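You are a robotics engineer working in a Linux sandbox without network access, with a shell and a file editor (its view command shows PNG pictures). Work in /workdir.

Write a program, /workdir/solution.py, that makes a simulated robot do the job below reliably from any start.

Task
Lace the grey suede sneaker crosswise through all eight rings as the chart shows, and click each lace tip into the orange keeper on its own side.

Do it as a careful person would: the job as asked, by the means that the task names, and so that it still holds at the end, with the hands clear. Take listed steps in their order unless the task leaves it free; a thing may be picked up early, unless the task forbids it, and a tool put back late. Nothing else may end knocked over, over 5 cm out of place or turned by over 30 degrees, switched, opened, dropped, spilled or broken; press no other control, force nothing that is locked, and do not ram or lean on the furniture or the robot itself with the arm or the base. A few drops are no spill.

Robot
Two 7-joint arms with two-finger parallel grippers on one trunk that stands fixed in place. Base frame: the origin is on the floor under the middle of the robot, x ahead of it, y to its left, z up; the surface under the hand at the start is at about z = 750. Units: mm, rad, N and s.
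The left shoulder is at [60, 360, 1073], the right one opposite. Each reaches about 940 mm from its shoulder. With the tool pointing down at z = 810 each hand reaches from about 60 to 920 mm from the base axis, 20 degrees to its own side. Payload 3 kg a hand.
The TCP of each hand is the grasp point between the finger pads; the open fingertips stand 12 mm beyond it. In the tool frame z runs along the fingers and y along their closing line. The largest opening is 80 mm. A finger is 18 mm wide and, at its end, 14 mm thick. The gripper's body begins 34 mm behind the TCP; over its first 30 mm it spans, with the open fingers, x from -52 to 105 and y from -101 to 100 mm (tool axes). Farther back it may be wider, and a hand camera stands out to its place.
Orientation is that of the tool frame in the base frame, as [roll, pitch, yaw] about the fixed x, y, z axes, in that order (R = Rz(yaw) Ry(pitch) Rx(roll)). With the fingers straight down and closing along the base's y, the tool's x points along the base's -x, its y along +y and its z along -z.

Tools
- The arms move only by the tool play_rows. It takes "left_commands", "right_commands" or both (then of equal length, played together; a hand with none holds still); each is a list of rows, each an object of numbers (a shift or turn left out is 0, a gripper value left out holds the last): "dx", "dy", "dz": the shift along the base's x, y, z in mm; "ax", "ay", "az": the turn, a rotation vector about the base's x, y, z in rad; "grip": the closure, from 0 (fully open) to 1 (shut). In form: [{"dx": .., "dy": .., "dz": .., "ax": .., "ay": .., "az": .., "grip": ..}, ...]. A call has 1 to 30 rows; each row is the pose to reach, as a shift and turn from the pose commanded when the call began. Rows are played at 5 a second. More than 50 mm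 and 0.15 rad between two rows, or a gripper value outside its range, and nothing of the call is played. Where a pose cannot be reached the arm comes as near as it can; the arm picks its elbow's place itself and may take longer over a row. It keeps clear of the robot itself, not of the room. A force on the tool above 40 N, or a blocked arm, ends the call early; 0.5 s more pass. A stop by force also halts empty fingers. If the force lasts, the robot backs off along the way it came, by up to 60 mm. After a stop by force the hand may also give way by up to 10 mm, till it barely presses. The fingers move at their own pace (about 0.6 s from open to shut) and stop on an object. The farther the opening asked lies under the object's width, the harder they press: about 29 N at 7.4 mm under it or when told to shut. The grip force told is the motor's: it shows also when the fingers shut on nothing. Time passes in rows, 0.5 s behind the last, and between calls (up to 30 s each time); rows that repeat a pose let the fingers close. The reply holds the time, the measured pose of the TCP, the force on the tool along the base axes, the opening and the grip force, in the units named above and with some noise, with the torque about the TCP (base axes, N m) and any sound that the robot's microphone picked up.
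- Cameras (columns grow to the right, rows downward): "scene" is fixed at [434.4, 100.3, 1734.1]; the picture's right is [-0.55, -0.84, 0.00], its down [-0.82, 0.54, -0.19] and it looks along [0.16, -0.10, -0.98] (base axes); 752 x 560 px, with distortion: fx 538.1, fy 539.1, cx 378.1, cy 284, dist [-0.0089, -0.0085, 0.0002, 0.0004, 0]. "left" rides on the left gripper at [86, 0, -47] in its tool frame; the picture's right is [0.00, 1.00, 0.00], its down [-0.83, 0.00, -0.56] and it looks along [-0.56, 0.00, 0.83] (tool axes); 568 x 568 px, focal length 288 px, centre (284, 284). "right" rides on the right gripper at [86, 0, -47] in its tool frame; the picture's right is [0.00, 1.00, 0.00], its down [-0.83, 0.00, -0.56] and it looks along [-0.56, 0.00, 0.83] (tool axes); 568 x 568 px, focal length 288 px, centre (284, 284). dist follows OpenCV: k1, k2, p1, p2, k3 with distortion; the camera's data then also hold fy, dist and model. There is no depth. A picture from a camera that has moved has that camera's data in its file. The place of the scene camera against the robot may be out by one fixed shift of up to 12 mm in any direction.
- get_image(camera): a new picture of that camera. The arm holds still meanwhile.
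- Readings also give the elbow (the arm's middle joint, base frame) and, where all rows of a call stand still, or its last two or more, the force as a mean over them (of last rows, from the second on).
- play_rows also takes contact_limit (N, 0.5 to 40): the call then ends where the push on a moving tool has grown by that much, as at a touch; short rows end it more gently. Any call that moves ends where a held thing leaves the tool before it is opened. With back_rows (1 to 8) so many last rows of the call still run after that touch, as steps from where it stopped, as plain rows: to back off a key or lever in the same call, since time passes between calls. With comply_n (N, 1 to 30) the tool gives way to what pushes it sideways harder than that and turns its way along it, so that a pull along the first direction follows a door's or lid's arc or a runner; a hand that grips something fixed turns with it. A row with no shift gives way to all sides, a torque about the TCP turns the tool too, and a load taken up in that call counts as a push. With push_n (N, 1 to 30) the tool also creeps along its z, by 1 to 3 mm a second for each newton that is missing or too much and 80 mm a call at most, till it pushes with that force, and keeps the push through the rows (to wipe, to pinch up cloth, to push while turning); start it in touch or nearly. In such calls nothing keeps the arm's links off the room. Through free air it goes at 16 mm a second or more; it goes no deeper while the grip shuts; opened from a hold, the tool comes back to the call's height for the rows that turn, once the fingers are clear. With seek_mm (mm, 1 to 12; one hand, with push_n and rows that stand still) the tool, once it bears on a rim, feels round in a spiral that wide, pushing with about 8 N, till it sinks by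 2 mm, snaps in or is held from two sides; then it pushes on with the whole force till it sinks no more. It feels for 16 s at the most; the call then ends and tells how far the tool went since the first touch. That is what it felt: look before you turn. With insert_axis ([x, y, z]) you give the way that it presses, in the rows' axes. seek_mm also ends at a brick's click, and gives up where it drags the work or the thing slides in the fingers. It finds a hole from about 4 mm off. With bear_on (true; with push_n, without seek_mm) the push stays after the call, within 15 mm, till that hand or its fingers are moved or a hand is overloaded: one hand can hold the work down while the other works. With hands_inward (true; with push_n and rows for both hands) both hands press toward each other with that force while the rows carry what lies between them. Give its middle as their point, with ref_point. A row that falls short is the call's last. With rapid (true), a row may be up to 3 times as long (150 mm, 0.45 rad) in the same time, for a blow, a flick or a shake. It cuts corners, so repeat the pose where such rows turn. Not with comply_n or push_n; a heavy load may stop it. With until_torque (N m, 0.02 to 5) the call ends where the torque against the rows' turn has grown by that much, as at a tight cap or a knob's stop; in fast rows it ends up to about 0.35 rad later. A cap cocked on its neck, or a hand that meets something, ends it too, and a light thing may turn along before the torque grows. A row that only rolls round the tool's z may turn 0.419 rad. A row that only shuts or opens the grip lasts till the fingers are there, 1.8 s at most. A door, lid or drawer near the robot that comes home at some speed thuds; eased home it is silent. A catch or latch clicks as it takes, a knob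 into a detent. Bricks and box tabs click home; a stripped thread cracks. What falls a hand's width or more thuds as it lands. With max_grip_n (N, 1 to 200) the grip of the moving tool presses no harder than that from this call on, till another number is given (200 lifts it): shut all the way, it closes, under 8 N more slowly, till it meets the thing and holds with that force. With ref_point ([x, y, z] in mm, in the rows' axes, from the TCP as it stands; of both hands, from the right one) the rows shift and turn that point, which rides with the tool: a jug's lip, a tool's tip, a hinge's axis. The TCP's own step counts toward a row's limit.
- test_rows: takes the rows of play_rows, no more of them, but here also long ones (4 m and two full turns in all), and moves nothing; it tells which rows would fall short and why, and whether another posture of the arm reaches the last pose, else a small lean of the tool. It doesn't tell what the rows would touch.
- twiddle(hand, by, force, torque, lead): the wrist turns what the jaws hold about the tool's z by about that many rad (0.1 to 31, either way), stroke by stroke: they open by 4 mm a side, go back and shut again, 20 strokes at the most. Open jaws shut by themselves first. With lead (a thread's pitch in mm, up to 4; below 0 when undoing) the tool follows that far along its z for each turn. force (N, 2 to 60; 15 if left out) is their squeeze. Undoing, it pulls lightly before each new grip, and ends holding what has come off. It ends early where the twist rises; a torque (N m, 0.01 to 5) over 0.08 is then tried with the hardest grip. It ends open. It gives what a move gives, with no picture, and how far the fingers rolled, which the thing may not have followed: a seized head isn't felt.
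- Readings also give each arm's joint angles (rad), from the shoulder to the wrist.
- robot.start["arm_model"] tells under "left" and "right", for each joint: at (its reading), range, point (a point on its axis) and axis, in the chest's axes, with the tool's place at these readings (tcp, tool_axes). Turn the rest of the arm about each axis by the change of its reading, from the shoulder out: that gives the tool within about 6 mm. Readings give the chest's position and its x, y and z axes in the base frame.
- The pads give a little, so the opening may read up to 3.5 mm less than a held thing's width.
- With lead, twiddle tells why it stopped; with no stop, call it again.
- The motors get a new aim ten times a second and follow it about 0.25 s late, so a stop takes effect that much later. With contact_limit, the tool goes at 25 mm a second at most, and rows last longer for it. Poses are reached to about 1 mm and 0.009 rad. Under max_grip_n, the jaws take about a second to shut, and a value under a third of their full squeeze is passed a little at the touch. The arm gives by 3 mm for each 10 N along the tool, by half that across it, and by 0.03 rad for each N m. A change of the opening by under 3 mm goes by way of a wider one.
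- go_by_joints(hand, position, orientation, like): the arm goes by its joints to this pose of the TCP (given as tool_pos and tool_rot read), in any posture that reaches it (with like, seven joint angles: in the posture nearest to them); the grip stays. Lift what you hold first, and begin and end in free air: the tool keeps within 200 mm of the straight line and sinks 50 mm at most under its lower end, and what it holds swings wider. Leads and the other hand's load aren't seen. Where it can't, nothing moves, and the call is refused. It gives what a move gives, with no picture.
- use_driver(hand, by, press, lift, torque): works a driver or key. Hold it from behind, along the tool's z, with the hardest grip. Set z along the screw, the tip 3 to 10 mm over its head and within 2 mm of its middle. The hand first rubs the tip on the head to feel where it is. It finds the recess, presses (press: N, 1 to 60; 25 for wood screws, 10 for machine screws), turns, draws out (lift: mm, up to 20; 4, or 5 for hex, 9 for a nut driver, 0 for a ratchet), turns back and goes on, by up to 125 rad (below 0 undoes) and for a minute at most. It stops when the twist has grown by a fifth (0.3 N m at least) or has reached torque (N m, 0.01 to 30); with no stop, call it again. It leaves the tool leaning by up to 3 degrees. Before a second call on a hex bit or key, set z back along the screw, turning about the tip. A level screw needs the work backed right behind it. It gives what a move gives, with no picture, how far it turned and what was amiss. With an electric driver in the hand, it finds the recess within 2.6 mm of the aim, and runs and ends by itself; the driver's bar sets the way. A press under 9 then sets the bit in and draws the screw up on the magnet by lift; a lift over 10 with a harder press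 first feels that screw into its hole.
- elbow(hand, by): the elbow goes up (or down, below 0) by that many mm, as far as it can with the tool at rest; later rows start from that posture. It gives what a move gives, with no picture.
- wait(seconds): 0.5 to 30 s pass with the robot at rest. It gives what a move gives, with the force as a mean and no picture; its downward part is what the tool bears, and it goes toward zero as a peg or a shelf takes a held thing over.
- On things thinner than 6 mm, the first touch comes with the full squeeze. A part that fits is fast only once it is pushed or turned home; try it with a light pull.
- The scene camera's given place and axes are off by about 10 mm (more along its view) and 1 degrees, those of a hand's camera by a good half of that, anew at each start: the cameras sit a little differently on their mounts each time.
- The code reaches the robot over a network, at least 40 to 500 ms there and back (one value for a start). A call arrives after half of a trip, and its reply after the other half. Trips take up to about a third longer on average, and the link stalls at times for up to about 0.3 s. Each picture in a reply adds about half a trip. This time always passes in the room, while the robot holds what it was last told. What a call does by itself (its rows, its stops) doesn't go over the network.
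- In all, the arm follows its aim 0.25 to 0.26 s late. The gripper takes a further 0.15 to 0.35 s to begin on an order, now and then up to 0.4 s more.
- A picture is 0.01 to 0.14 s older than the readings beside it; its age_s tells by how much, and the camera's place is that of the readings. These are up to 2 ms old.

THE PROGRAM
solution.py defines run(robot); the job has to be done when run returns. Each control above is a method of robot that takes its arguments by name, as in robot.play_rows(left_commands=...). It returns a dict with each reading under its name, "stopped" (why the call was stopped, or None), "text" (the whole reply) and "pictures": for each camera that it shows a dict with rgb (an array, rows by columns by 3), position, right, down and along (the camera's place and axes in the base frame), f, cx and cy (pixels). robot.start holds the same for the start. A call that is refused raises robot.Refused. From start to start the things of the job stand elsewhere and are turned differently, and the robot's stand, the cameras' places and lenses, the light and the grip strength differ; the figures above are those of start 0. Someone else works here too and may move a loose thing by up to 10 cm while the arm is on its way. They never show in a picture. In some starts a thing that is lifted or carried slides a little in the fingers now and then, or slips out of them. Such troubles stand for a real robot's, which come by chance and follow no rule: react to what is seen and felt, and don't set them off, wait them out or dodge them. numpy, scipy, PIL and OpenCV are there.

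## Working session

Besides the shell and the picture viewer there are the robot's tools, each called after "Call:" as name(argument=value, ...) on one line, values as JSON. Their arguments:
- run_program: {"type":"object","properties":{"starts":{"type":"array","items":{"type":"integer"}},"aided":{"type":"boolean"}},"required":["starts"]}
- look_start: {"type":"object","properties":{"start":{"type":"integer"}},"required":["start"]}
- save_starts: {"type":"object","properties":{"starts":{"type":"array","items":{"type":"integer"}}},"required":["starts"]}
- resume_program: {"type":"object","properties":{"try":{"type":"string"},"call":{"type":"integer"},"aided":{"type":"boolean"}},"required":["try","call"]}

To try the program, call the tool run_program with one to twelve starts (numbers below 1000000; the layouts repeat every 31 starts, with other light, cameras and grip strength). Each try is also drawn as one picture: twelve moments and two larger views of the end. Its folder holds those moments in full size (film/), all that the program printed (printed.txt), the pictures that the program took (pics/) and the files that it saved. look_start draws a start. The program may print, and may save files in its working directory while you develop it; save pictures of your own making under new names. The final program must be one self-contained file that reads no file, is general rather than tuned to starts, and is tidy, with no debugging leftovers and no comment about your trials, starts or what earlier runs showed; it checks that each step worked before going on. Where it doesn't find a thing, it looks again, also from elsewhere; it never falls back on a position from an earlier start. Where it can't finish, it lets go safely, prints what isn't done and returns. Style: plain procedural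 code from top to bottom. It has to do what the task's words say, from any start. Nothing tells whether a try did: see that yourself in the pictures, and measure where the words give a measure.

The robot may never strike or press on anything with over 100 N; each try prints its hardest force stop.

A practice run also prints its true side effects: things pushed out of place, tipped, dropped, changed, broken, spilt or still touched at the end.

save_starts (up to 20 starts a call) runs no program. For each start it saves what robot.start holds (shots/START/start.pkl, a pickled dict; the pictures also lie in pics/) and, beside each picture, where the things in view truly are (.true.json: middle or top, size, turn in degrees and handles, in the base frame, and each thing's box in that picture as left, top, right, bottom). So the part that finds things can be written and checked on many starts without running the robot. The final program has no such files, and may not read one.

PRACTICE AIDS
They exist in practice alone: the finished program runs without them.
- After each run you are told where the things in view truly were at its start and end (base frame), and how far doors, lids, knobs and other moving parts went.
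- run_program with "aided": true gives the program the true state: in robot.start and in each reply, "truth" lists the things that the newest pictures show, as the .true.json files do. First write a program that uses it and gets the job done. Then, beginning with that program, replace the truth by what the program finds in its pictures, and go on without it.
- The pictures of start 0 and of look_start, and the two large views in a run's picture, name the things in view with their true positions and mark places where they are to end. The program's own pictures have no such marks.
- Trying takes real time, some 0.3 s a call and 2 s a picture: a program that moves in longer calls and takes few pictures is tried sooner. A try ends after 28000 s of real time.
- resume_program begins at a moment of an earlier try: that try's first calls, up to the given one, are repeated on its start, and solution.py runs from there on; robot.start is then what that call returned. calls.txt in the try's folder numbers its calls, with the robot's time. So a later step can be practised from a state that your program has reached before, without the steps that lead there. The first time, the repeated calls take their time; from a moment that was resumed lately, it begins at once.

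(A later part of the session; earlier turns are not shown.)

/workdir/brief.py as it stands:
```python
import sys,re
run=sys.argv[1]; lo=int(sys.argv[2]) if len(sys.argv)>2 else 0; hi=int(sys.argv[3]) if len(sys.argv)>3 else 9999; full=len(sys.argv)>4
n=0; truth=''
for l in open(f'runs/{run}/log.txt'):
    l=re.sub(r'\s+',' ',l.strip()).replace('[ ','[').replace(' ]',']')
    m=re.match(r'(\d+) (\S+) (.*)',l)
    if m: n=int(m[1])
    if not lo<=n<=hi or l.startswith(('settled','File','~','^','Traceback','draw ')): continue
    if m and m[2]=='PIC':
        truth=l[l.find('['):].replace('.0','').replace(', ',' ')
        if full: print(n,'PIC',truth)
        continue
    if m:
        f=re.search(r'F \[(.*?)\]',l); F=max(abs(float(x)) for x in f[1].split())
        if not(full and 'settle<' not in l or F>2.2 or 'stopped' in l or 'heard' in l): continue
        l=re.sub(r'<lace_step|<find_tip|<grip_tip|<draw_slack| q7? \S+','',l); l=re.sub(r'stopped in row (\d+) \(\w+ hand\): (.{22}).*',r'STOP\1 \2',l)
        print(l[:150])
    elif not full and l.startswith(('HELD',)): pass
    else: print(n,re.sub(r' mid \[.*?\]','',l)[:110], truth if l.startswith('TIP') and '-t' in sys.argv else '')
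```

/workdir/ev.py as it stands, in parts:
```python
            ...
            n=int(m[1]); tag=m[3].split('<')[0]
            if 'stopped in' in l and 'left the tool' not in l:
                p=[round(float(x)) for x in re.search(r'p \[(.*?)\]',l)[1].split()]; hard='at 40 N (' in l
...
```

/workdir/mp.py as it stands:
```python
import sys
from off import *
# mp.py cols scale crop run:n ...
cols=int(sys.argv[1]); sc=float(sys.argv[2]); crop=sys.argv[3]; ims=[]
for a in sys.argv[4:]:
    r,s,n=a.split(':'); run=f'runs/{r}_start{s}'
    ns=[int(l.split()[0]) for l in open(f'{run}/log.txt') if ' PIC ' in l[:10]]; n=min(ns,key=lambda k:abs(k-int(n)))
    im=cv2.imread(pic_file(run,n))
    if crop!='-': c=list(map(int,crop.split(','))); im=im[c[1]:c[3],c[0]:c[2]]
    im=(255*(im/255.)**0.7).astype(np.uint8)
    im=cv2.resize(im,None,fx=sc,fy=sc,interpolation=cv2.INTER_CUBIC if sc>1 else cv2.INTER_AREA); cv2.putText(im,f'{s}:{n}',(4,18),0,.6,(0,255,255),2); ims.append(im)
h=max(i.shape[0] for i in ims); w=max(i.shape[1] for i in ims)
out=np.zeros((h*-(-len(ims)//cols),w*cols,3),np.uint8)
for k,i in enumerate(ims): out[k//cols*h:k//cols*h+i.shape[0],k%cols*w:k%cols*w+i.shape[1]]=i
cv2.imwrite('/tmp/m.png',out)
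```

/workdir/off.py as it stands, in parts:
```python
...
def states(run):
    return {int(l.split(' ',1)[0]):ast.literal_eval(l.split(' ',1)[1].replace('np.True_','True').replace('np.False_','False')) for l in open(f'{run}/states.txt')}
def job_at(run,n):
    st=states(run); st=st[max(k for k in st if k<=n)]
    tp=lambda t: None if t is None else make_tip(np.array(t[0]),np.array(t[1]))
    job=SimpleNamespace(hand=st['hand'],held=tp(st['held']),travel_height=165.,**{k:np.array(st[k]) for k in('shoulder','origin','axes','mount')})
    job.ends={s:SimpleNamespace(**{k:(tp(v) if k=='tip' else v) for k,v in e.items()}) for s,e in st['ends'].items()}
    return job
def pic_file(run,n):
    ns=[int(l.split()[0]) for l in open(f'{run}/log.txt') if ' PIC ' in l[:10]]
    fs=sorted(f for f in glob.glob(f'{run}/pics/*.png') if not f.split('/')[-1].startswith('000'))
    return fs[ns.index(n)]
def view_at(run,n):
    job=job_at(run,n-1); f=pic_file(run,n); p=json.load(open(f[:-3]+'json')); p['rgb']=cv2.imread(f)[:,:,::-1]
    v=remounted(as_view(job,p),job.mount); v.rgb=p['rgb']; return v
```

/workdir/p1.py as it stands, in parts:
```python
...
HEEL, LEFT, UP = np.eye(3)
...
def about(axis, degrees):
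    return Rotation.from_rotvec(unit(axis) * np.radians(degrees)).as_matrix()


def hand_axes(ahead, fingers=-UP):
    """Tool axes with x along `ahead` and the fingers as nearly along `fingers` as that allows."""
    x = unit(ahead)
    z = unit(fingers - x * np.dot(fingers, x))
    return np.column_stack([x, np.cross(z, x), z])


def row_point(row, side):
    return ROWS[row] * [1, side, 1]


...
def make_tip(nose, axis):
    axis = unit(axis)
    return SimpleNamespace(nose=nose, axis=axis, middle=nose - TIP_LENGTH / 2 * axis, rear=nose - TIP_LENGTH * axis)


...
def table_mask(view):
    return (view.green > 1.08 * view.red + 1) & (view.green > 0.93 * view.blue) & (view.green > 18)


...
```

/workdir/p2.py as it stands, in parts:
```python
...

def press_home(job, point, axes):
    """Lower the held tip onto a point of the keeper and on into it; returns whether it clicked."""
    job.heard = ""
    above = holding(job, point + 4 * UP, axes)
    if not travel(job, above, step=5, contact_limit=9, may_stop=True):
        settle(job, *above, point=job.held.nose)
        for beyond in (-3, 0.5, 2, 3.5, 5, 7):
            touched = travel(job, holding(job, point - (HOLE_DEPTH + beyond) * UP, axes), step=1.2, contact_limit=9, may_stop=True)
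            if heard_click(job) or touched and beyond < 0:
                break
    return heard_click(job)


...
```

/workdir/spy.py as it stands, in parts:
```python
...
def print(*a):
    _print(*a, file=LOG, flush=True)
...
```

```bash
cd /workdir && sed -i "s|fs=sorted(f for f in glob.glob(f'{run}/pics/\*.png') if not f.split('/')\[-1\].startswith('000'))|fs=sorted((f for f in glob.glob(f'{run}/pics/*.png') if not f.split('/')[-1].startswith('000')),key=lambda f:int(f.split('/')[-1].split('_')[0]))|" off.py && python3 mp.py 4 0.62 - 031:36:268 031:36:561 031:36:611 031:36:668 031:36:670 031:36:672 031:36:760 031:36:762; cat /tmp/l2.py
```

```text
import sys,time; sys.path.insert(0,'/workdir')
import off
from off import *
ims=[]
for run,k,home in (('028_start9',0,1),('028_start9',3,1),('029_start0',0,-1),('029_start0',3,-1),('030_start25',3,1),('030_start25',9,1)):
    run='runs/'+run
    ns=[int(l.split()[0]) for l in open(run+'/log.txt') if ' PIC lace' in l][k:k+3]
    job=job_at(run,ns[0]); vs=[view_at(run,n) for n in ns]; end=job.ends[home]
    off.look=lambda job: vs.pop(0); off.hop=lambda *a,**k:None
    keep={}
    lot=off.lace_on_table
    def l2(job,side):
        keep['m']=lot(job,side); return keep['m']
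    off.lace_on_table=l2
    t=time.time(); g=off.plan_lace_pinch(job,end,end.side); off.lace_on_table=lot
    pts,bare,lace=keep['m']; im=np.dstack([~bare*120+lace*135]*3).astype(np.uint8)
    if g:
        for sgn in (1,-1):
            q=g[0]+np.array([[a,sgn*b,0] for a,b in((-9,g[2]/2),(9,g[2]/2),(9,g[2]/2+14),(-9,g[2]/2+14))])@g[1].T
            cv2.polylines(im,[np.c_[abs(q[:,1]),q[:,0]+380].astype(np.int32)],True,(0,0,255))
    print(run,ns[0],g and (g[0],g[2]),'%.1f'%(time.time()-t)); ims.append(im[100:480,20:270])
cv2.imwrite('/tmp/m.png',np.hstack(ims))
```

View /tmp/m.png

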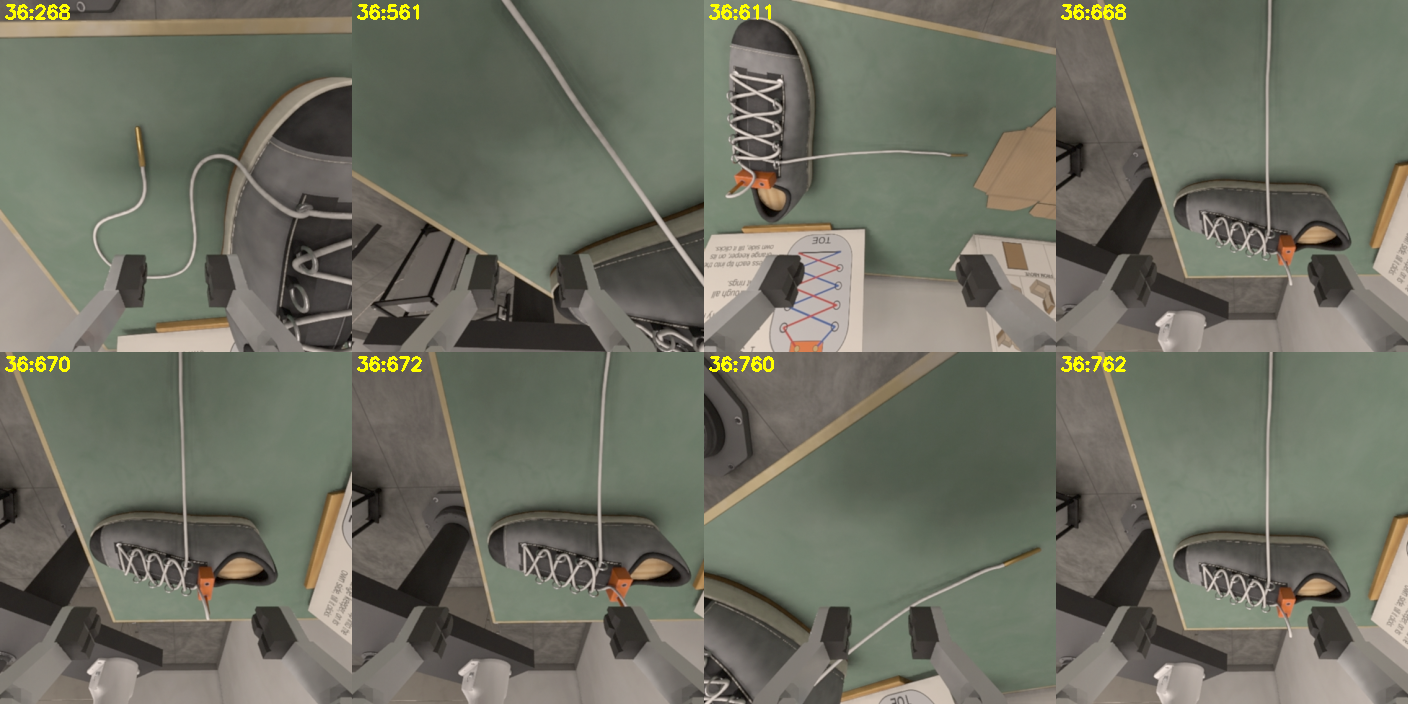

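```bash
cd /workdir && cat > /tmp/c.py <<'E'
import sys,re; sys.path.insert(0,'/workdir')
from off import *
for run in sorted(glob.glob('runs/031_*')+glob.glob('runs/022_*')):
    st=states(run); T={}
    for l in open(run+'/log.txt'):
        m=re.match(r'(\d+) t(\d+)',l)
        if m: T[int(m[1])]=int(m[2])
    tt=lambda n: T[max(k for k in T if k<=n)]
    for home in (1,-1):
        seq=[];last=None
        for n in sorted(st):
            e=st[n]['ends'].get(home)
            if e and e['rings']==4 and e['drawn']:
                p=np.array(e['tip'][0])
                if last is None or np.linalg.norm(p-last)>12:
                    r=p[:2]-[-25,28*home]; seq.append(f"t{tt(n)} r{np.linalg.norm(r):.0f} b{np.degrees(np.arctan2(r[0],r[1]*home)):.0f} h{np.degrees(np.arctan2(e['tip'][1][0],e['tip'][1][1]*home)):.0f}"); last=p
        if home==1: print(run[5:],st[max(st)]['hand'][0],' | '.join(seq[1:7]))
E
python3 /tmp/c.py; python3 mp.py 4 0.62 - 031:50:368 031:50:380 031:50:444 031:50:708 031:50:728 031:50:737 031:50:771 031:50:775; python3 brief.py 031_start50 360 385;python3 brief.py 031_start50 706 790
```

```text
022_start0 l t483 r296 b-42 h-42
022_start12 l t576 r296 b-42 h-42 | t773 r297 b-45 h-44 | t896 r293 b-47 h-46 | t1256 r337 b-63 h-67 | t1308 r29 b121 h133
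022_start25 r t608 r292 b-56 h-30
022_start3 l t551 r297 b-24 h-24 | t838 r303 b-21 h-21 | t1195 r320 b-18 h-16 | t1244 r29 b123 h-124
022_start7 r t511 r295 b-22 h-9 | t1159 r333 b-16 h-12
022_start9 l t561 r296 b-30 h-30 | t1102 r329 b-35 h-27 | t1173 r101 b-12 h-12 | t1193 r30 b-43 h-125
031_start33 l t515 r274 b-16 h-3 | t1141 r330 b-17 h-6 | t1184 r30 b120 h13
031_start35 l t498 r296 b-36 h-36 | t1116 r31 b117 h176
031_start36 l t572 r187 b2 h39 | t1580 r333 b-3 h-12 | t1641 r383 b-31 h6 | t1654 r333 b-3 h-9 | t1702 r386 b-32 h-2 | t1721 r333 b-3 h-9
031_start37 l t595 r275 b-10 h3 | t1269 r328 b-18 h3 | t1324 r235 b-12 h-12 | t1331 r256 b-13 h-17 | t1376 r271 b-14 h-20 | t1422 r28 b118 h169
031_start39 r t541 r256 b-28 h-15 | t1194 r319 b-18 h-16 | t1197 r334 b-17 h-16 | t1250 r264 b-28 h-15 | t1260 r290 b-23 h-1 | t1305 r28 b121 h-149
031_start41 l t497 r286 b-18 h-18 | t1041 r318 b-14 h-11 | t1088 r295 b-22 h-9 | t1187 r29 b122 h-129
031_start42 l t492 r276 b-10 h3 | t1019 r336 b-14 h-18 | t1071 r241 b-20 h6 | t1077 r203 b-11 h84 | t1162 r31 b124 h157
031_start46 l t603 r276 b-18 h-18 | t1305 r324 b-31 h-15 | t1366 r276 b-18 h-18 | t1418 r29 b119 h144
031_start49 l t476 r286 b-18 h-18 | t1090 r225 b-4 h9 | t1388 r30 b122 h61
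031_start50 l t624 r297 b-36 h-36
031_start51 l t510 r274 b-10 h3 | t1059 r320 b-9 h-8 | t1111 r285 b-16 h-3 | t1164 r215 b-6 h-6 | t1170 r227 b-5 h4 | t1231 r29 b124 h140
031_start54 l t599 r276 b-18 h-18 | t1244 r338 b-19 h-15 | t1301 r28 b121 h138
363 TIP -1 rings 0 nose [-96.1 41.1 79.7] axis [45. 89. 11.] len 35.0 
369 t693 lower_fingers<pinch p [-105.1 39.3 95.4] az 90 F [-0.4 0.8 -1.2] w 19.3 g 0.1 STOP9 the force on the tool 
369 Trying again: something is in the way of the fingers. 
371 t696 set_opening<let_go p [-105.5 39.1 95.5] az 90 F [0.2 2.7 -0.7] w 13.5 g 0.1
374 shoe [0. 0. 0.] 0.3 
382 TIP -1 rings 0 nose [-96.1 40.6 79.7] axis [45. 88. 12.] len 35.1 
708 TIP -1 rings 4 nose [-25.4 -163.1 2.7] axis [13. -99. 0.] len 34.6 
724 t1375 draw_slack p [-39.3 -121.7 417.7] az -82 F [-0.8 0.2 -1.4] w 4.5 g 21.7 STOP15 the force on the tool 
724 DRAWN 4 len 317 
748 shoe [0. 0. 0.] 0.4 
769 NOTIP -1 
785 Trying again: the fingers did not close on what they came for. 
790 shoe [0. 0. 0.] 0.4 
```

View /tmp/m.png

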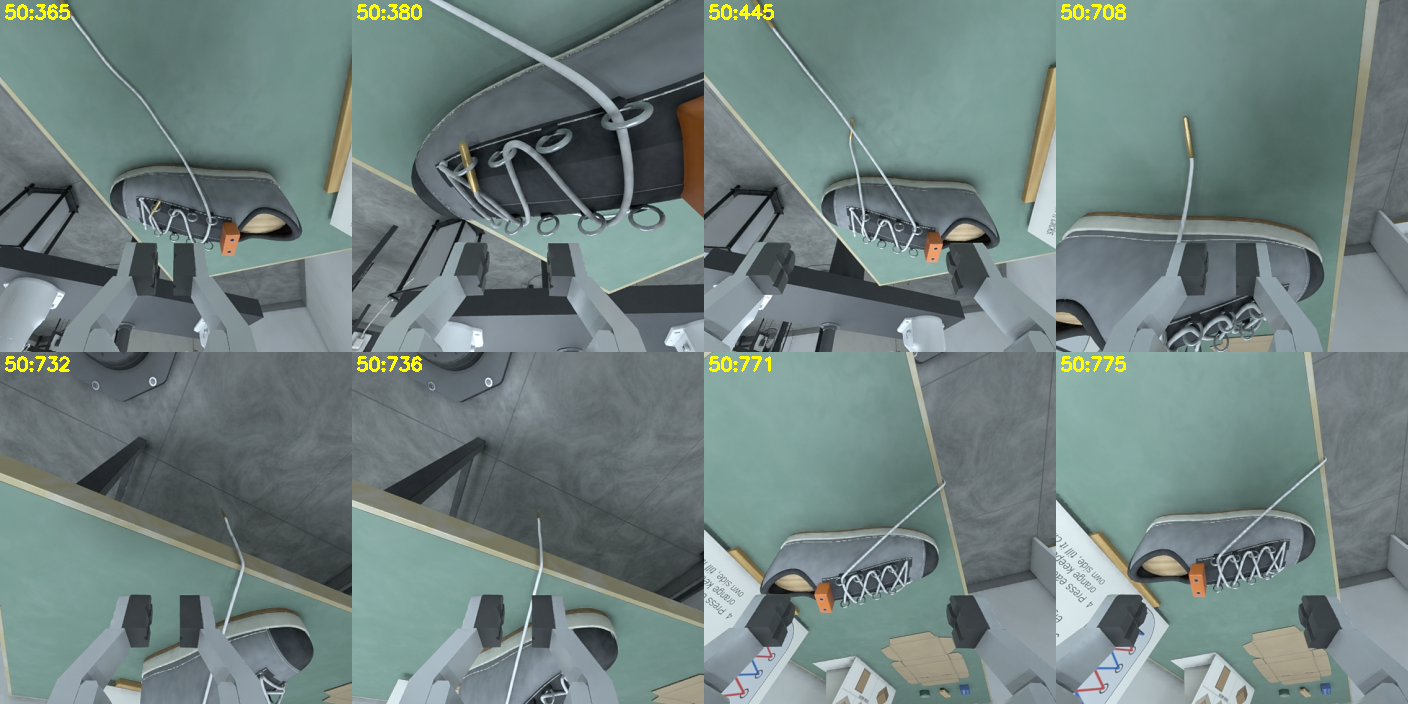

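```bash
cd /workdir && cat tipdbg.py; grep " PIC " runs/031_start50/log.txt | awk '$1>385 && $1<470 || $1>706 && $1<745' | cut -c1-140 | sed 's/\.0//g'; python3 brief.py 031_start50 724 732 f; python3 mp.py 4 0.62 - 031:50:397 031:50:399 031:50:401 031:50:403 031:50:405 031:50:407 031:50:711 031:50:730
```

```text
import sys,off
from off import *
# tipdbg.py run n : the pair of pictures ending at call n
run='runs/'+sys.argv[1]; n=int(sys.argv[2]); ns=[int(l.split()[0]) for l in open(f'{run}/log.txt') if ' PIC ' in l[:10]]
n=min(ns,key=lambda k:abs(k-n)); a=ns[ns.index(n)-1]
vs=[view_at(run,a),view_at(run,n)]; job=job_at(run,n-1)
for e in job.ends.values(): print(e.home,e.rings,e.tip.middle)
c=(vs[0].position+vs[1].position)/2
e=min(job.ends.values(),key=lambda e:np.linalg.norm((e.tip.middle-c)[:2]))
for v in vs: print([m.round().tolist() for m in brass_marks(v,e.tip.middle)])
for t in tips_in(vs,e.tip.middle,e.tip.axis): print('tip',t.middle,t.axis,t.length)
cv2.imwrite('/tmp/m.png',np.hstack([np.where(brass_mask(v)[...,None],[255,0,255],v.rgb[...,::-1]).astype(np.uint8) for v in vs]))
401 PIC tips_near<find_tip<find_tip [([-209, 276, 2], 90), ([-116, 140, 3], 94)]
403 PIC tips_near<find_tip<find_tip [([-213, 280, 2], 90), ([-121, 143, 2], 90)]
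405 PIC tips_near<find_tip<find_tip [([-216, 282, 2], 90), ([-124, 143, 2], 90)]
407 PIC tips_near<find_tip<find_tip [([-216, 284, 2], 90), ([-124, 143, 2], 90)]
409 PIC tips_near<find_tip<find_tip [([-217, 285, 2], 90), ([-126, 144, 2], 90)]
411 PIC tips_near<find_tip<find_tip [([-217, 285, 2], 90), ([-126, 144, 2], 90)]
413 PIC tips_near<find_tip<find_tip [([-217, 285, 2], 90), ([-126, 144, 2], 90)]
415 PIC tips_near<find_tip<find_tip [([-217, 285, 2], 90), ([-126, 144, 2], 90)]
418 PIC view_keeper<measure_shoe<find_tip [([-217, 285, 2], 90), ([-126, 144, 2], 90)]
420 PIC survey_marks<search_tip<find_tip [([-217, 285, 2], 90), ([-126, 144, 2], 90)]
423 PIC tips_near<search_tip<find_tip [([-217, 285, 2], 90), ([-126, 144, 2], 90)]
425 PIC tips_near<search_tip<find_tip [([-217, 285, 2], 90), ([-126, 144, 2], 90)]
427 PIC tips_near<search_tip<find_tip [([-217, 285, 2], 90), ([-126, 144, 2], 90)]
429 PIC tips_near<search_tip<find_tip [([-217, 285, 2], 90), ([-126, 144, 2], 90)]
432 PIC tips_near<find_tip<find_tip [([-217, 285, 2], 90), ([-126, 144, 2], 90)]
434 PIC tips_near<find_tip<find_tip [([-217, 285, 2], 90), ([-126, 144, 2], 90)]
436 PIC tips_near<find_tip<find_tip [([-217, 285, 2], 90), ([-126, 144, 2], 90)]
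438 PIC tips_near<find_tip<find_tip [([-217, 285, 2], 90), ([-126, 144, 2], 90)]
440 PIC tips_near<find_tip<find_tip [([-217, 285, 2], 90), ([-126, 144, 2], 90)]
442 PIC tips_near<find_tip<find_tip [([-217, 285, 2], 90), ([-126, 144, 2], 90)]
445 PIC lace_on_table<plan_lace_pinch<haul_lace [([-217, 285, 2], 90), ([-126, 144, 2], 90)]
447 PIC lace_on_table<plan_lace_pinch<haul_lace [([-217, 285, 2], 90), ([-126, 144, 2], 90)]
449 PIC lace_on_table<plan_lace_pinch<haul_lace [([-217, 285, 2], 90), ([-126, 144, 2], 90)]
451 PIC free_spot<haul_lace<<genexpr> [([-217, 285, 2], 90), ([-126, 144, 2], 90)]
459 PIC view_keeper<measure_shoe [([-219, 281, 2], 90), ([-127, 156, 2], 90)]
462 PIC tips_near<find_tip<find_tip [([-218, 281, 2], 90), ([-127, 156, 2], 90)]
464 PIC tips_near<find_tip<find_tip [([-218, 281, 2], 90), ([-127, 156, 2], 90)]
466 PIC tips_near<find_tip<find_tip [([-218, 281, 2], 90), ([-127, 156, 2], 90)]
468 PIC tips_near<find_tip<find_tip [([-218, 281, 2], 90), ([-127, 156, 2], 90)]
708 PIC tips_near<find_tip<find_tip [([-147, 58, 2], 90), ([-26, -144, 2], 90)]
710 PIC free_spot [([-147, 58, 2], 90), ([-26, -144, 2], 90)]
732 PIC tips_near<find_tip<find_tip [([-147, 58, 2], 90), ([-188, -136, -113], 3)]
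734 PIC tips_near<find_tip<find_tip [([-147, 58, 2], 90), ([-187, -137, -113], 3)]
736 PIC tips_near<find_tip<find_tip [([-147, 58, 2], 90), ([-187, -137, -113], 3)]
738 PIC tips_near<find_tip<find_tip [([-147, 58, 2], 90), ([-187, -137, -113], 3)]
740 PIC tips_near<find_tip<find_tip [([-147, 58, 2], 90), ([-187, -137, -113], 3)]
742 PIC tips_near<find_tip<find_tip [([-147, 58, 2], 90), ([-187, -137, -113], 3)]
744 PIC tips_near<find_tip<find_tip [([-147, 58, 2], 90), ([-187, -137, -113], 3)]
724 t1375 draw_slack p [-39.3 -121.7 417.7] az -82 F [-0.8 0.2 -1.4] w 4.5 g 21.7 STOP15 the force on the tool 
724 DRAWN 4 len 317 
725 t1383 lay_down p [-106.4 -147.7 257.] az -114 F [-0.2 0.5 0.8] w 4.5 g 22.2
726 t1390 lay_down p [-153. -168.2 90.1] az -132 F [-0.2 -0.3 0.3] w 4.5 g 22.1
727 t1396 lay_down p [-197.5 -221. 21.6] az -132 F [-0.7 -0.3 0.1] w 4.5 g 21.9
728 t1398 lay_down p [-199.9 -222.1 14.2] az -132 F [-0. 0.2 -0.8] w 4.5 g 21.7
729 t1400 set_opening<release<lay_down p [-199.9 -222.1 14.2] az -132 F [0.2 0.2 -0.5] w 14.1 g 0.1
730 t1401 lay_down p [-200.2 -223.4 43.1] az -132 F [-0. -0.5 0.9] w 14.1 g 0.1
731 t1403 tips_near p [-169.7 -236.3 100.9] az -132 F [-0.3 -0.4 -0.3] w 14.1 g 0.1
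732 PIC [([-147 58 2] 90) ([-188 -136 -113] 3)]
```

View /tmp/m.png

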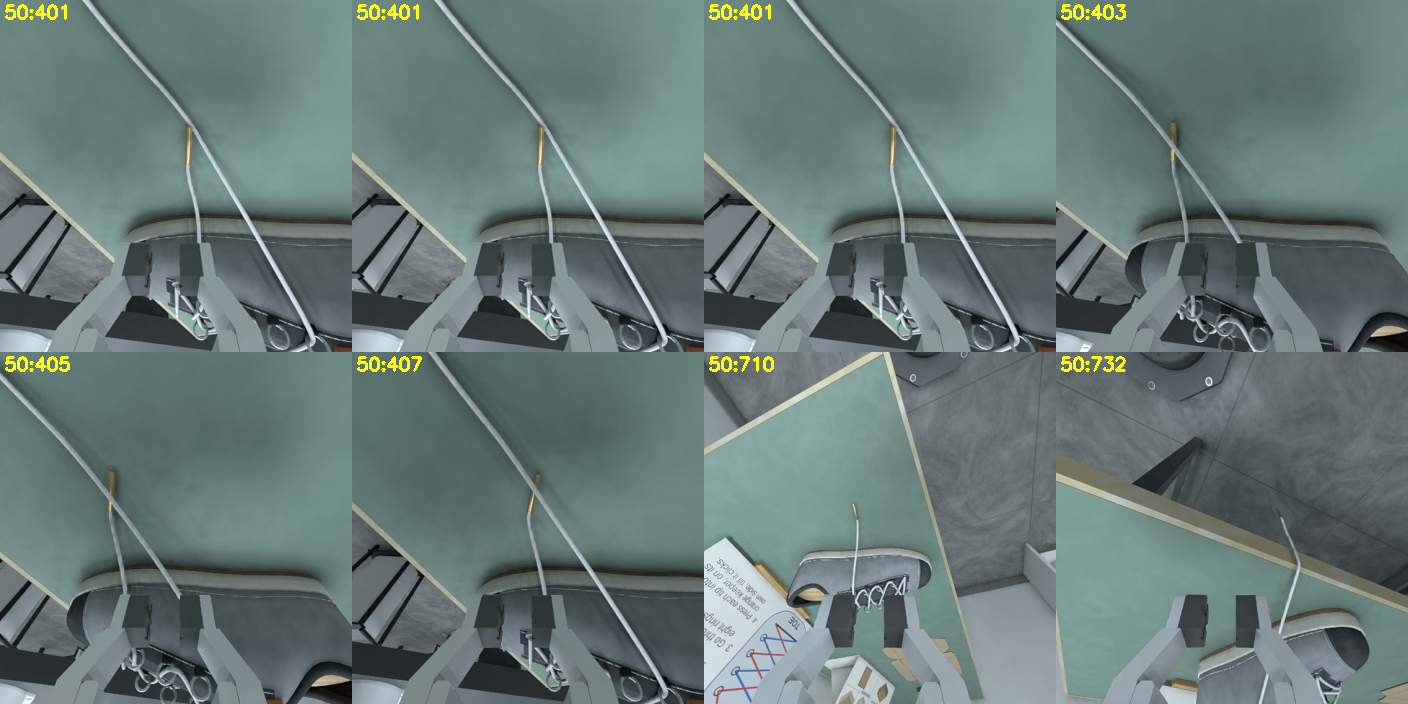

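```bash
cd /workdir && cat > /tmp/tm.py <<'E'
import sys; sys.path.insert(0,'/workdir')
from off import *
ims=[]
for s,n in ((50,710),(50,771),(36,668),(33,490),(46,480),(49,635)):
    run=f'runs/031_start{s}'; ns=[int(l.split()[0]) for l in open(run+'/log.txt') if ' PIC ' in l[:10]]; n=min(ns,key=lambda k:abs(k-n))
    v=view_at(run,n); m=table_mask(v)
    im=v.rgb[...,::-1].copy(); im[m]=(0.5*im[m]+[0,0,120]).astype(np.uint8); ims.append(cv2.resize(im,None,fx=.6,fy=.6))
    print(s,n,[np.median(c[m]) for c in (v.red,v.green,v.blue)], v.rgb[540:560,150:170].reshape(-1,3).mean(0), v.rgb[20:60,500:550].reshape(-1,3).mean(0))
cv2.imwrite('/tmp/m.png',np.vstack([np.hstack(ims[:3]),np.hstack(ims[3:])]))
E
python3 /tmp/tm.py
```

```text
50 710 [np.float32(83.8904), np.float32(111.93742), np.float32(106.25978)] [110.1 126.  133.3] [69.1 77.6 80.7]
50 771 [np.float32(83.058205), np.float32(112.46061), np.float32(106.77212)] [131.1 145.4 149.1] [75.2 84.2 87.8]
36 668 [np.float32(77.83302), np.float32(88.7182), np.float32(72.336174)] [106.5  95.6  85.7] [76.8 89.2 72. ]
33 490 [np.float32(80.28257), np.float32(98.20304), np.float32(84.97958)] [107.  106.8 107.9] [67.2 65.7 65.3]
46 480 [np.float32(100.981415), np.float32(123.33045), np.float32(109.013016)] [146.6 148.7 152.1] [80.1 79.2 79.1]
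49 635 [np.float32(86.88284), np.float32(109.045334), np.float32(99.05499)] [112.2 115.9 120.4] [59.  60.4 63.9]
```

View /tmp/m.png

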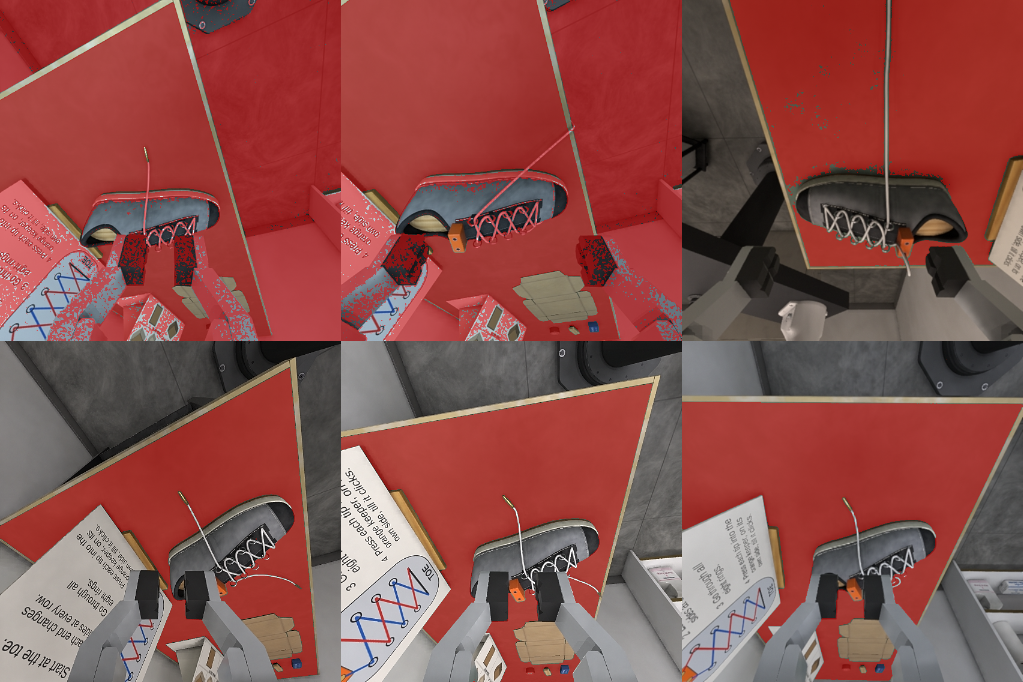

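```bash
cd /workdir && for a in "37 195 200" "37 485 489" "39 341 349" "49 412 418" "50 77 82" "51 546 552" "37 644 653" "41 561 571"; do set -- $a; echo "-- $1"; python3 brief.py 031_start$1 $(($2+1)) $3 f | grep -v PIC | cut -c1-135; done; python3 mp.py 4 0.9 100,40,468,420 031:37:195 031:37:485 031:39:341 031:49:412 031:50:77 031:51:542 031:37:644 031:41:561
```

```text
-- 37
196 t379 pinch p [-46.2 -129.1 27.] az -80 F [-0.7 0.7 0.7] w 25.0 g 0.0
198 t382 lower_fingers<pinch p [-50. -128.8 14.9] az -80 F [-0.2 0.8 0.9] w 25.1 g 0.3 STOP8 the force on the tool 
199 t384 set_opening<pinch p [-50. -128.9 15.1] az -80 F [-0. 0.4 1.5] w 11.2 g 0.1
200 t385 lower_fingers<pinch p [-49.3 -129.2 14.9] az -80 F [-0.3 0.4 1.9] w 11.2 g 0.1 STOP3 the force on the tool 
200 Trying again: something is in the way of the fingers. 
-- 37
486 t981 pinch p [-86.4 123.2 27.3] az 92 F [-0.7 0.2 0.2] w 22.2 g 0.0
487 t983 lower_fingers<pinch p [-87. 122.1 15.1] az 92 F [0.2 -0.7 1.2] w 22.2 g 0.0 STOP8 the force on the tool 
488 t985 set_opening<pinch p [-87. 122.2 15.3] az 92 F [0.5 0.3 0.8] w 11.0 g 0.3
489 t986 lower_fingers<pinch p [-86.4 122.5 15.1] az 92 F [-0.4 -0.3 0.9] w 11.0 g 0.1 STOP3 the force on the tool 
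489 Trying again: something is in the way of the fingers. 
-- 39
342 t654 pinch p [-109.1 148. 163.5] az -54 F [0.3 -0.2 0.4] w 29.8 g 0.1
343 t658 pinch p [-93.5 153.1 164.9] az 164 F [-0.4 0.4 -0.1] w 29.8 g 0.1
344 t660 pinch p [-93. 153.3 27.3] az 143 F [0.1 0.1 0.] w 29.8 g 0.0
346 t664 lower_fingers<pinch p [-87.4 154. 15.] az 143 F [-0.9 -0.5 2.7] w 29.5 g 0.1 STOP8 the force on the tool 
347 t665 lower_fingers<pinch p [-87.5 153.9 15.2] az 143 F [1.1 -0.1 1.] w 29.5 g 0.0
348 t666 set_opening<pinch p [-87.6 153.8 15.4] az 143 F [0.1 0.1 -0.5] w 10.5 g 0.1
349 t667 lower_fingers<pinch p [-87.8 154. 15.2] az 143 F [0. 0.1 1.5] w 10.5 g 0.0 STOP3 the force on the tool 
349 Trying again: something is in the way of the fingers. 
-- 49
413 t771 pinch p [-78.2 122.8 26.5] az 92 F [-0.4 -0.8 0.4] w 22.2 g 0.0
414 t773 lower_fingers<pinch p [-76.9 122.5 15.4] az 93 F [0.7 -0.2 1.9] w 22.3 g 0.4
415 t774 lower_fingers<pinch p [-77.2 122.4 15.3] az 93 F [0.6 -0.4 2.4] w 22.5 g 0.8
416 t775 lower_fingers<pinch p [-76.9 122.5 15.5] az 92 F [-0. 1. 2.8] w 22.3 g 0.0
417 t776 set_opening<pinch p [-77.5 122.3 15.4] az 92 F [-0. -1. 2.6] w 11.3 g 0.1
418 t778 lower_fingers<pinch p [-77.3 122.2 15.5] az 92 F [0.1 0.4 1.9] w 11.3 g 0.1 STOP2 the force on the tool 
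418 Trying again: something is in the way of the fingers. 
-- 50
78 t125 pinch p [-71.6 -127.6 26.9] az -65 F [-0. -0.3 1.1] w 21.7 g 0.0
79 t128 lower_fingers<pinch p [-72.1 -126.2 14.7] az -65 F [0.6 0.4 2.3] w 21.7 g 0.1 STOP8 the force on the tool 
80 t129 lower_fingers<pinch p [-72.1 -126.3 14.9] az -65 F [0.2 -0.4 0.2] w 21.7 g 0.0
81 t130 set_opening<pinch p [-72.3 -126.2 15.] az -65 F [0.8 -0.8 -0.3] w 10.7 g 0.1
82 t131 lower_fingers<pinch p [-71.9 -126.3 14.8] az -65 F [1. 0.1 0.3] w 10.7 g 0.1 STOP3 the force on the tool 
82 Trying again: something is in the way of the fingers. 
-- 51
548 t1074 lower_fingers<pinch p [-74.7 328.5 16.3] az 69 F [-0.1 -0.9 1.3] w 21.5 g 0.0
549 t1076 set_opening<pinch p [-74.8 328.8 16.4] az 69 F [0. -0.4 2.4] w 10.8 g 0.4
550 t1077 lower_fingers<pinch p [-74.8 328.7 16.3] az 69 F [0.3 0.5 0.8] w 10.7 g 0.0 STOP3 the force on the tool 
551 t1079 pinch p [-74.9 328.6 16.3] az 68 F [0.6 -0.4 -0.7] w 4.4 g 9.0
552 t1081 pinch p [-74.9 328.6 16.3] az 68 F [-0.3 1. -0.7] w 4.4 g 33.7
552 HELD [5.4 -0. 20.] [82. -0. 57.] 
-- 37
645 t1342 pinch p [-66.4 243.8 230.3] az -106 F [0.1 -0. -0.6] w 22.3 g 0.1
646 t1345 pinch p [-74.9 247.3 28.1] az -73 F [0.2 -0.7 -0.1] w 22.3 g 0.0
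648 t1349 lower_fingers<pinch p [-75.2 249.2 14.] az -73 F [-0.4 0. 1.] w 22.3 g 0.0 STOP8 the force on the tool 
649 t1350 set_opening<pinch p [-75.3 249.1 14.] az -73 F [-0. 0.2 0.] w 10.9 g 0.1
650 t1352 lower_fingers<pinch p [-75.2 249.2 13.9] az -73 F [-0.3 -0.4 2.2] w 10.9 g 0.0
651 t1353 lower_fingers<pinch p [-75.4 249.2 13.9] az -73 F [0.1 -0.5 0.2] w 10.9 g 0.0
652 t1355 pinch p [-74.9 249.1 14.8] az -73 F [0.3 -0.5 2.5] w 2.9 g 8.4
653 t1356 pinch p [-74.6 248.9 15.1] az -73 F [1.4 0.2 2.9] w 1.4 g 39.6
653 Trying again: the fingers did not close on what they came for. 
-- 41
562 t1112 pinch p [-126.8 257.2 230.1] az -121 F [-1. 0. -0.2] w 22.7 g 0.1
563 t1114 pinch p [-133.8 259.8 27.5] az -88 F [-0.7 -0.5 0.7] w 22.7 g 0.1
565 t1118 lower_fingers<pinch p [-131.4 261.7 15.9] az -88 F [0.7 0.2 -0.7] w 22.7 g 0.0
566 t1119 set_opening<pinch p [-131.5 261.6 16.] az -88 F [0.5 0.3 0.2] w 11.2 g 0.0
567 t1120 lower_fingers<pinch p [-132.4 262.3 14.] az -88 F [-0.8 -0.8 2.3] w 11.2 g 0.0
568 t1121 lower_fingers<pinch p [-132.6 262.3 14.] az -88 F [0.1 0.8 0.3] w 11.2 g 0.0
569 t1123 pinch p [-132. 262.3 15.7] az -88 F [-1.6 -0.7 3.1] w 4.6 g 9.4
570 t1125 pinch p [-132.2 261.9 16.2] az -88 F [0. 0.3 4.7] w 3.1 g 43.5
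570 HELD [-26.4 0. 19.4] [-98. 0. 21.] 
571 t1126 p [-133.7 262.7 25.8] az -88 F [0.2 0.1 0.8] w 0.0 g 34.0 STOP3 the held thing left th
571 Trying again: the tip slipped out of the fingers. 
```

View /tmp/m.png

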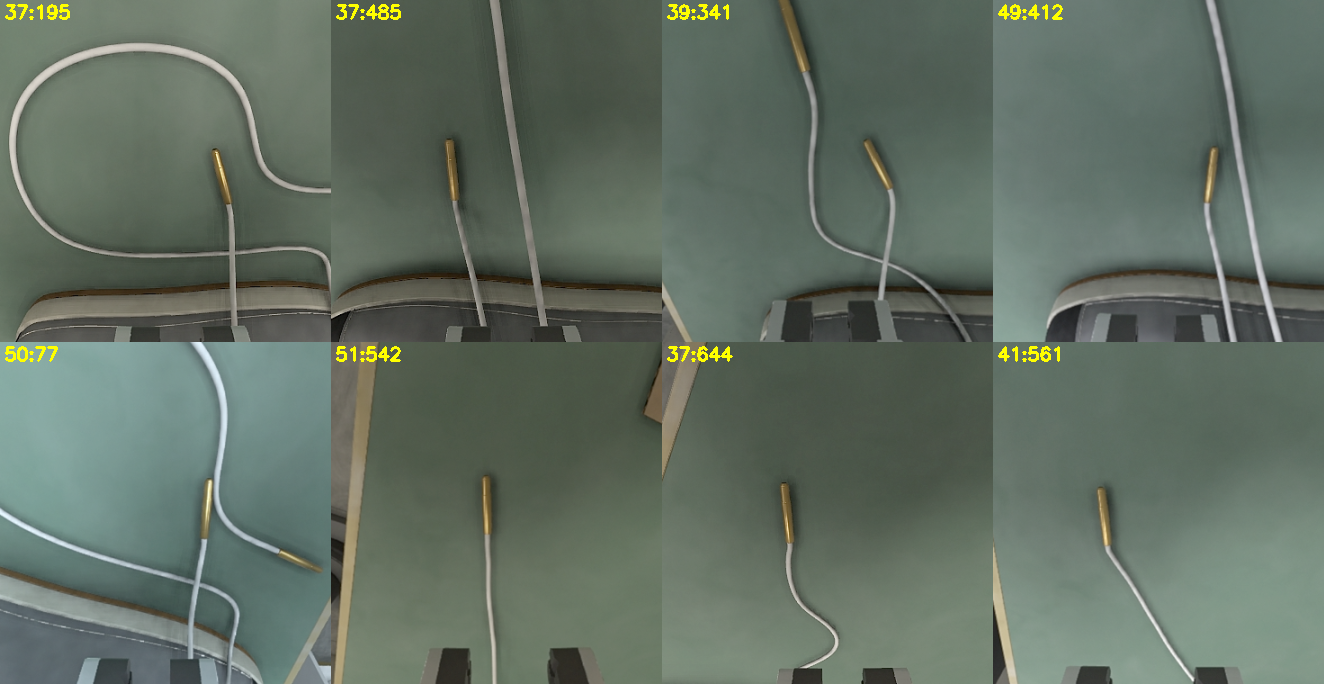

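```bash
cd /workdir && cat > /tmp/z.py <<'E'
import sys,re; sys.path.insert(0,'/workdir')
from off import *
for run in sorted(glob.glob('runs/031_*')):
    out=[];prev=None; st=states(run)
    for l in open(run+'/log.txt'):
        m=re.match(r'(\d+) t\d+ (\S*) p \[(.*?)\].* F \[(.*?)\] w (\S+)',l)
        if not m: continue
        z=float(m[3].split()[2])
        if prev and prev[0].startswith('lower_f') and not m[2].startswith(('lower_f','set_opening<pinch')) and prev[1]<20: out.append('%.1f'%prev[1]+('' if m[2].startswith('pinch') else '!'))
        prev=(m[2],z)
    print(run[5:],'z0 %.1f'%st[100]['origin'][2],' '.join(out))
E
python3 /tmp/z.py
```

```text
031_start33 z0 750.5 11.9 11.9 11.8 11.8 11.9 11.9 11.9 11.9 11.9 11.7 12.1 13.3 13.5
031_start35 z0 749.7 12.8 12.8 12.7 12.5 12.6 12.6 12.5 12.5 12.5 12.6 14.3 14.3
031_start36 z0 750.4 11.9 11.9 12.0 11.9 11.8 11.9 11.9 11.9 12.0 11.9 13.7
031_start37 z0 750.1 12.3 12.2 12.2 14.9! 12.2 12.1 12.3 12.3 12.1 15.1! 12.3 12.0 13.6 12.3 13.9 13.8
031_start39 z0 749.9 12.3 12.5 12.4 12.6 12.6 12.6 15.2! 12.4 12.4 12.4 12.5 14.1 15.4 14.1
031_start41 z0 749.9 12.5 12.5 12.5 12.3 12.4 12.4 12.5 12.4 12.4 12.5 14.1 12.4 14.0 13.8
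031_start42 z0 749.1 13.3 13.2 13.4 13.2 13.2 13.3 13.4 13.0 13.2 13.2 15.0 16.2 14.8
031_start46 z0 749.5 12.9 12.8 12.9 12.8 12.8 12.9 12.8 12.9 12.9 12.7 14.4 12.9 14.3
031_start49 z0 749.9 12.5 12.3 12.4 12.3 12.6 12.4 12.4 12.6 15.5! 12.3 15.5! 12.3 15.1 12.5 12.5 12.5 14.0 13.9
031_start50 z0 750.7 11.7 14.8! 14.9! 11.7 11.7 11.6 11.7 11.7 11.5 16.8! 14.3 11.5 11.7 11.8 11.7 11.7 11.7 11.9
031_start51 z0 748.8 13.5 13.7 13.5 13.5 13.7 13.5 13.6 13.7 13.6 13.5 15.1 16.3 15.7 14.9
031_start54 z0 749.7 12.7 12.7 12.7 12.5 12.7 12.5 12.7 12.7 14.2 12.6 14.3 14.1
```

```bash
cd /workdir && cat > /tmp/k.py <<'E'
import sys,re; sys.path.insert(0,'/workdir')
from off import *
for run in sorted(glob.glob('runs/%s_*'%sys.argv[1])):
    L=open(run+'/log.txt').read().split('\n'); st=states(run)
    for i,l in enumerate(L):
        if ' PIC survey_shoe<click_in' in l and not any(' PIC survey_shoe<click_in' in k for k in L[i+1:i+4]):
            n=int(l.split()[0]); job=job_at(run,n-1); v=view_at(run,n)
            f=pic_file(run,n); p=json.load(open(f[:-3]+'json'))
            C=job.axes.T@np.column_stack([p['right'],p['down'],p['along']]); M=np.array([[0,1,0],[-.83,0,-.56],[-.56,0,.83]]).T
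            R=C@np.linalg.inv(M); u,_,vt=np.linalg.svd(R); R=u@vt
            prev=[k for k in L[:i] if re.match(r'\d+ t',k)][-1]; pos=np.array(re.search(r'p \[(.*?)\]',prev)[1].split(),float)
            az=float(re.search(r'az (\S+)',prev)[1]); R=hand_axes(about(UP,az)@HEEL)
            tr=ast.literal_eval(l[l.index('['):]); 
            c,t=min(tr,key=lambda c:np.linalg.norm(np.array(c[0])-pos)) if tr else ([0,0,0],0)
            miss=0
            for k in L[i:]:
                if 'snap' in k: break
                miss+= 'press_home' in k and 'stopped in' in k
            w=re.search(r' w (\S+)',prev)[1]
            print(run[5:],n,'held',job.held.nose,'err',R.T@(np.array(c)-pos)-job.held.middle,'tilt',t,'w',w,'miss',miss)
E
python3 /tmp/k.py 031
```

```text
031_start33 550 held [-26.4   0.   17. ] err [1.1 0.4 0.6] tilt 78 w 3.9 miss 0
031_start33 578 held [-26.9   0.   17. ] err [-2.9  0.4 -1.4] tilt 77 w 3.7 miss 0
031_start35 518 held [-26.    0.   17.5] err [ 1.7  0.  -0.7] tilt 78 w 4.1 miss 3
031_start35 555 held [-27.1   0.   17.6] err [ 1.   0.3 -0. ] tilt 78 w 4.0 miss 2
031_start36 551 held [-27.4  -0.   17.3] err [-4.2  0.2  0.2] tilt 78 w 4.4 miss 0
031_start37 594 held [-27.2   0.   16.6] err [ 2.   0.2 -0. ] tilt 78 w 4.0 miss 2
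031_start37 680 held [-27.    0.   17.1] err [-1.7  0.2  1.2] tilt 78 w 4.2 miss 0
031_start39 608 held [-24.8   0.   17.2] err [-0.2  0.1 -0.5] tilt 78 w 4.1 miss 0
031_start39 673 held [-26.4   0.   17.3] err [-6.8 -0.2  2. ] tilt 77 w 4.0 miss 0
031_start41 518 held [-27.    0.   17.5] err [-0.4 -0.1  0.4] tilt 78 w 3.9 miss 0
031_start41 599 held [-26.5   0.   17.3] err [0.9 0.6 0.2] tilt 77 w 4.3 miss 0
031_start42 528 held [-26.5   0.   18. ] err [-0.2 -0.5 -1.5] tilt 79 w 4.1 miss 0
031_start42 580 held [-26.7   0.   18.5] err [ 0.1  0.1 -1.3] tilt 78 w 3.9 miss 6
031_start46 519 held [-26.9   0.   17.7] err [ 1.6  0.4 -1.8] tilt 78 w 4.0 miss 6
031_start46 597 held [-26.2   0.   17.7] err [-0.6 -0.  -1.5] tilt 78 w 4.1 miss 0
031_start49 673 held [-26.8  -0.   17.5] err [ 0.7  0.2 -1. ] tilt 79 w 4.2 miss 0
031_start49 697 held [-27.5   0.   17.5] err [ 0.   0.2 -0.5] tilt 78 w 4.0 miss 3
031_start51 527 held [-27.1   0.   18.2] err [-2.3  0.1 -0.1] tilt 78 w 4.2 miss 0
031_start51 600 held [-26.9   0.   18.1] err [ 0.6  0.2 -0.6] tilt 78 w 4.1 miss 3
031_start54 519 held [-26.6   0.   17.7] err [-0.5  0.3  0.5] tilt 77 w 3.8 miss 2
031_start54 557 held [-26.3   0.   17.5] err [ 2.8 -0.2 -0.7] tilt 78 w 4.3 miss 0
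```

```bash
cd /workdir && cat > /tmp/d.py <<'E'
import sys,re; sys.path.insert(0,'/workdir')
from off import *
rows={}
for run in sorted(glob.glob('runs/031_*')):
    L=open(run+'/log.txt').read().split('\n'); st=states(run); laid=None;n=0
    for l in L:
        m=re.match(r'(\d+) ',l)
        if m: n=int(m[1])
        if 'release<lay_down<draw_out' in l: laid=n
        if l.strip().startswith('TIP') and laid:
            m=re.match(r'\s*TIP (\S+) rings (\d) nose \[(.*?)\] mid .* axis \[(.*?)\]',l); h=int(m[1]); t=st[laid]['ends'][h]['tip']; t0=make_tip(np.array(t[0]),np.array(t[1])); t1=make_tip(np.array(m[3].split(),float),np.array(m[4].split(),float))
            s=np.sign(t0.nose[1]); ring=row_point(int(m[2]),s); b=np.degrees(np.arctan2(t0.rear[0]-ring[0],s*(t0.rear[1]-ring[1])))
            d=(t1.rear-t0.rear)[:2]*[1,s]
            rows.setdefault((h,m[2]),[]).append('b%.0f:%.0f,%.0f'%(b,*d)); laid=None
for k,v in rows.items(): print(k,' '.join(v))
E
python3 /tmp/d.py; ls shots | wc -l; ls runs | wc -l; python3 - <<'E'
import cv2,glob,numpy as np
from collections import defaultdict
for cam in ('scene','left','right'):
    R=[];seen=set()
    for f in glob.glob(f'/workdir/shots/*/pics/000_{cam}.png')+glob.glob(f'/workdir/runs/031*/pics/000_{cam}.png'):
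        im=cv2.GaussianBlur(cv2.imread(f).astype(np.float32),(0,0),3)+1; b,g,r=im.transpose(2,0,1)
        gr=g/np.sqrt(r*b); ok=(g>25)&(im.max(2)<240)
        top=np.percentile(gr[ok],95); m=ok&(abs(gr/top-1)<0.04)
        R.append((np.median((r/g)[m]),np.median((b/g)[m]),top,m.mean(),np.median(g[m])))
    R=np.array(R); np.set_printoptions(precision=2,suppress=True); print(cam,len(R),'\n',np.percentile(R,[0,10,50,90,100],axis=0))
E
```

```text
31
97
scene 43 
 [[  0.75   0.81   1.18   0.15  69.12]
 [  0.78   0.83   1.19   0.19  83.24]
 [  0.81   0.86   1.21   0.23 101.13]
 [  0.84   0.9    1.22   0.35 114.7 ]
 [  0.86   0.93   1.25   0.39 133.92]]
left 43 
 [[  0.71   0.78   1.19   0.17  88.23]
 [  0.77   0.82   1.2    0.19  93.87]
 [  0.8    0.86   1.22   0.24 109.14]
 [  0.83   0.89   1.24   0.28 122.79]
 [  0.87   0.93   1.28   0.36 132.53]]
right 43 
 [[  0.73   0.8    1.18   0.19  71.39]
 [  0.78   0.83   1.2    0.22  85.69]
 [  0.8    0.86   1.21   0.29 102.71]
 [  0.84   0.89   1.23   0.35 115.71]
 [  0.88   0.95   1.26   0.38 138.47]]
```

```bash
cd /workdir && sed -i "s/if 'release<lay_down<draw_out' in l: laid=n/if 'lay_down<draw_out' in l: laid=n/" /tmp/d.py && python3 /tmp/d.py
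```

```text
(1, '1') b-48:5,-0 b0:-5,-3 b-18:2,-1 b0:-1,-1 b-0:-1,-0 b0:-3,-3 b-5:-1,-4 b0:-1,-1 b0:-6,-3 b18:-4,-7 b-0:2,-2 b-0:0,-3
(1, '2') b-0:3,-3 b0:-1,1 b6:6,-1 b-0:1,-1 b-0:2,3 b-0:6,-2 b0:4,-4 b0:1,7 b0:-0,2 b-0:-2,-10 b-0:3,4 b-0:2,6
(1, '3') b12:-6,-4 b12:-6,-4 b12:-4,-4 b12:-19,2 b12:-6,-1 b12:-8,-5 b-18:-4,1 b12:-12,-1 b12:-4,-8 b0:4,-11 b6:1,3 b12:-1,-7
(1, '4') b-0:2,-2 b-12:-1,-2 b-18:-4,-2 b1:6,-3 b-0:4,-3 b0:7,2 b0:3,-4 b0:4,-4 b0:-5,-6 b-0:6,3 b-6:1,15 b-0:6,-8
(-1, '1') b-0:-1,-2 b-24:-8,-1 b-30:3,-1 b-0:-4,2 b-0:16,13 b0:-4,-5 b0:-6,0 b0:-12,-4 b-0:-6,-2 b0:-33,8 b-0:4,-7 b-0:-3,-4
(-1, '2') b-6:5,3 b0:2,-4 b0:4,-5 b0:2,-3 b-0:13,-7 b0:9,-2 b0:12,-9 b0:6,-13 b-0:-2,4 b-0:2,-6 b0:6,-4 b-0:8,-10
(-1, '3') b-17:0,-2 b0:-0,-7 b0:-4,-1 b-18:-5,-4 b6:1,-3 b18:5,3 b-18:2,-2 b6:3,-4 b-12:-6,-6 b-0:-5,-5 b-12:-5,-7 b-18:11,-10
(-1, '4') b-5:2,-3 b-0:1,-4 b-24:7,2 b0:-0,-4 b-0:-0,-1 b0:-3,-6 b-12:-3,3 b0:-11,-8 b-0:-7,-10 b0:-6,-1 b-12:2,-3 b1:0,10
```

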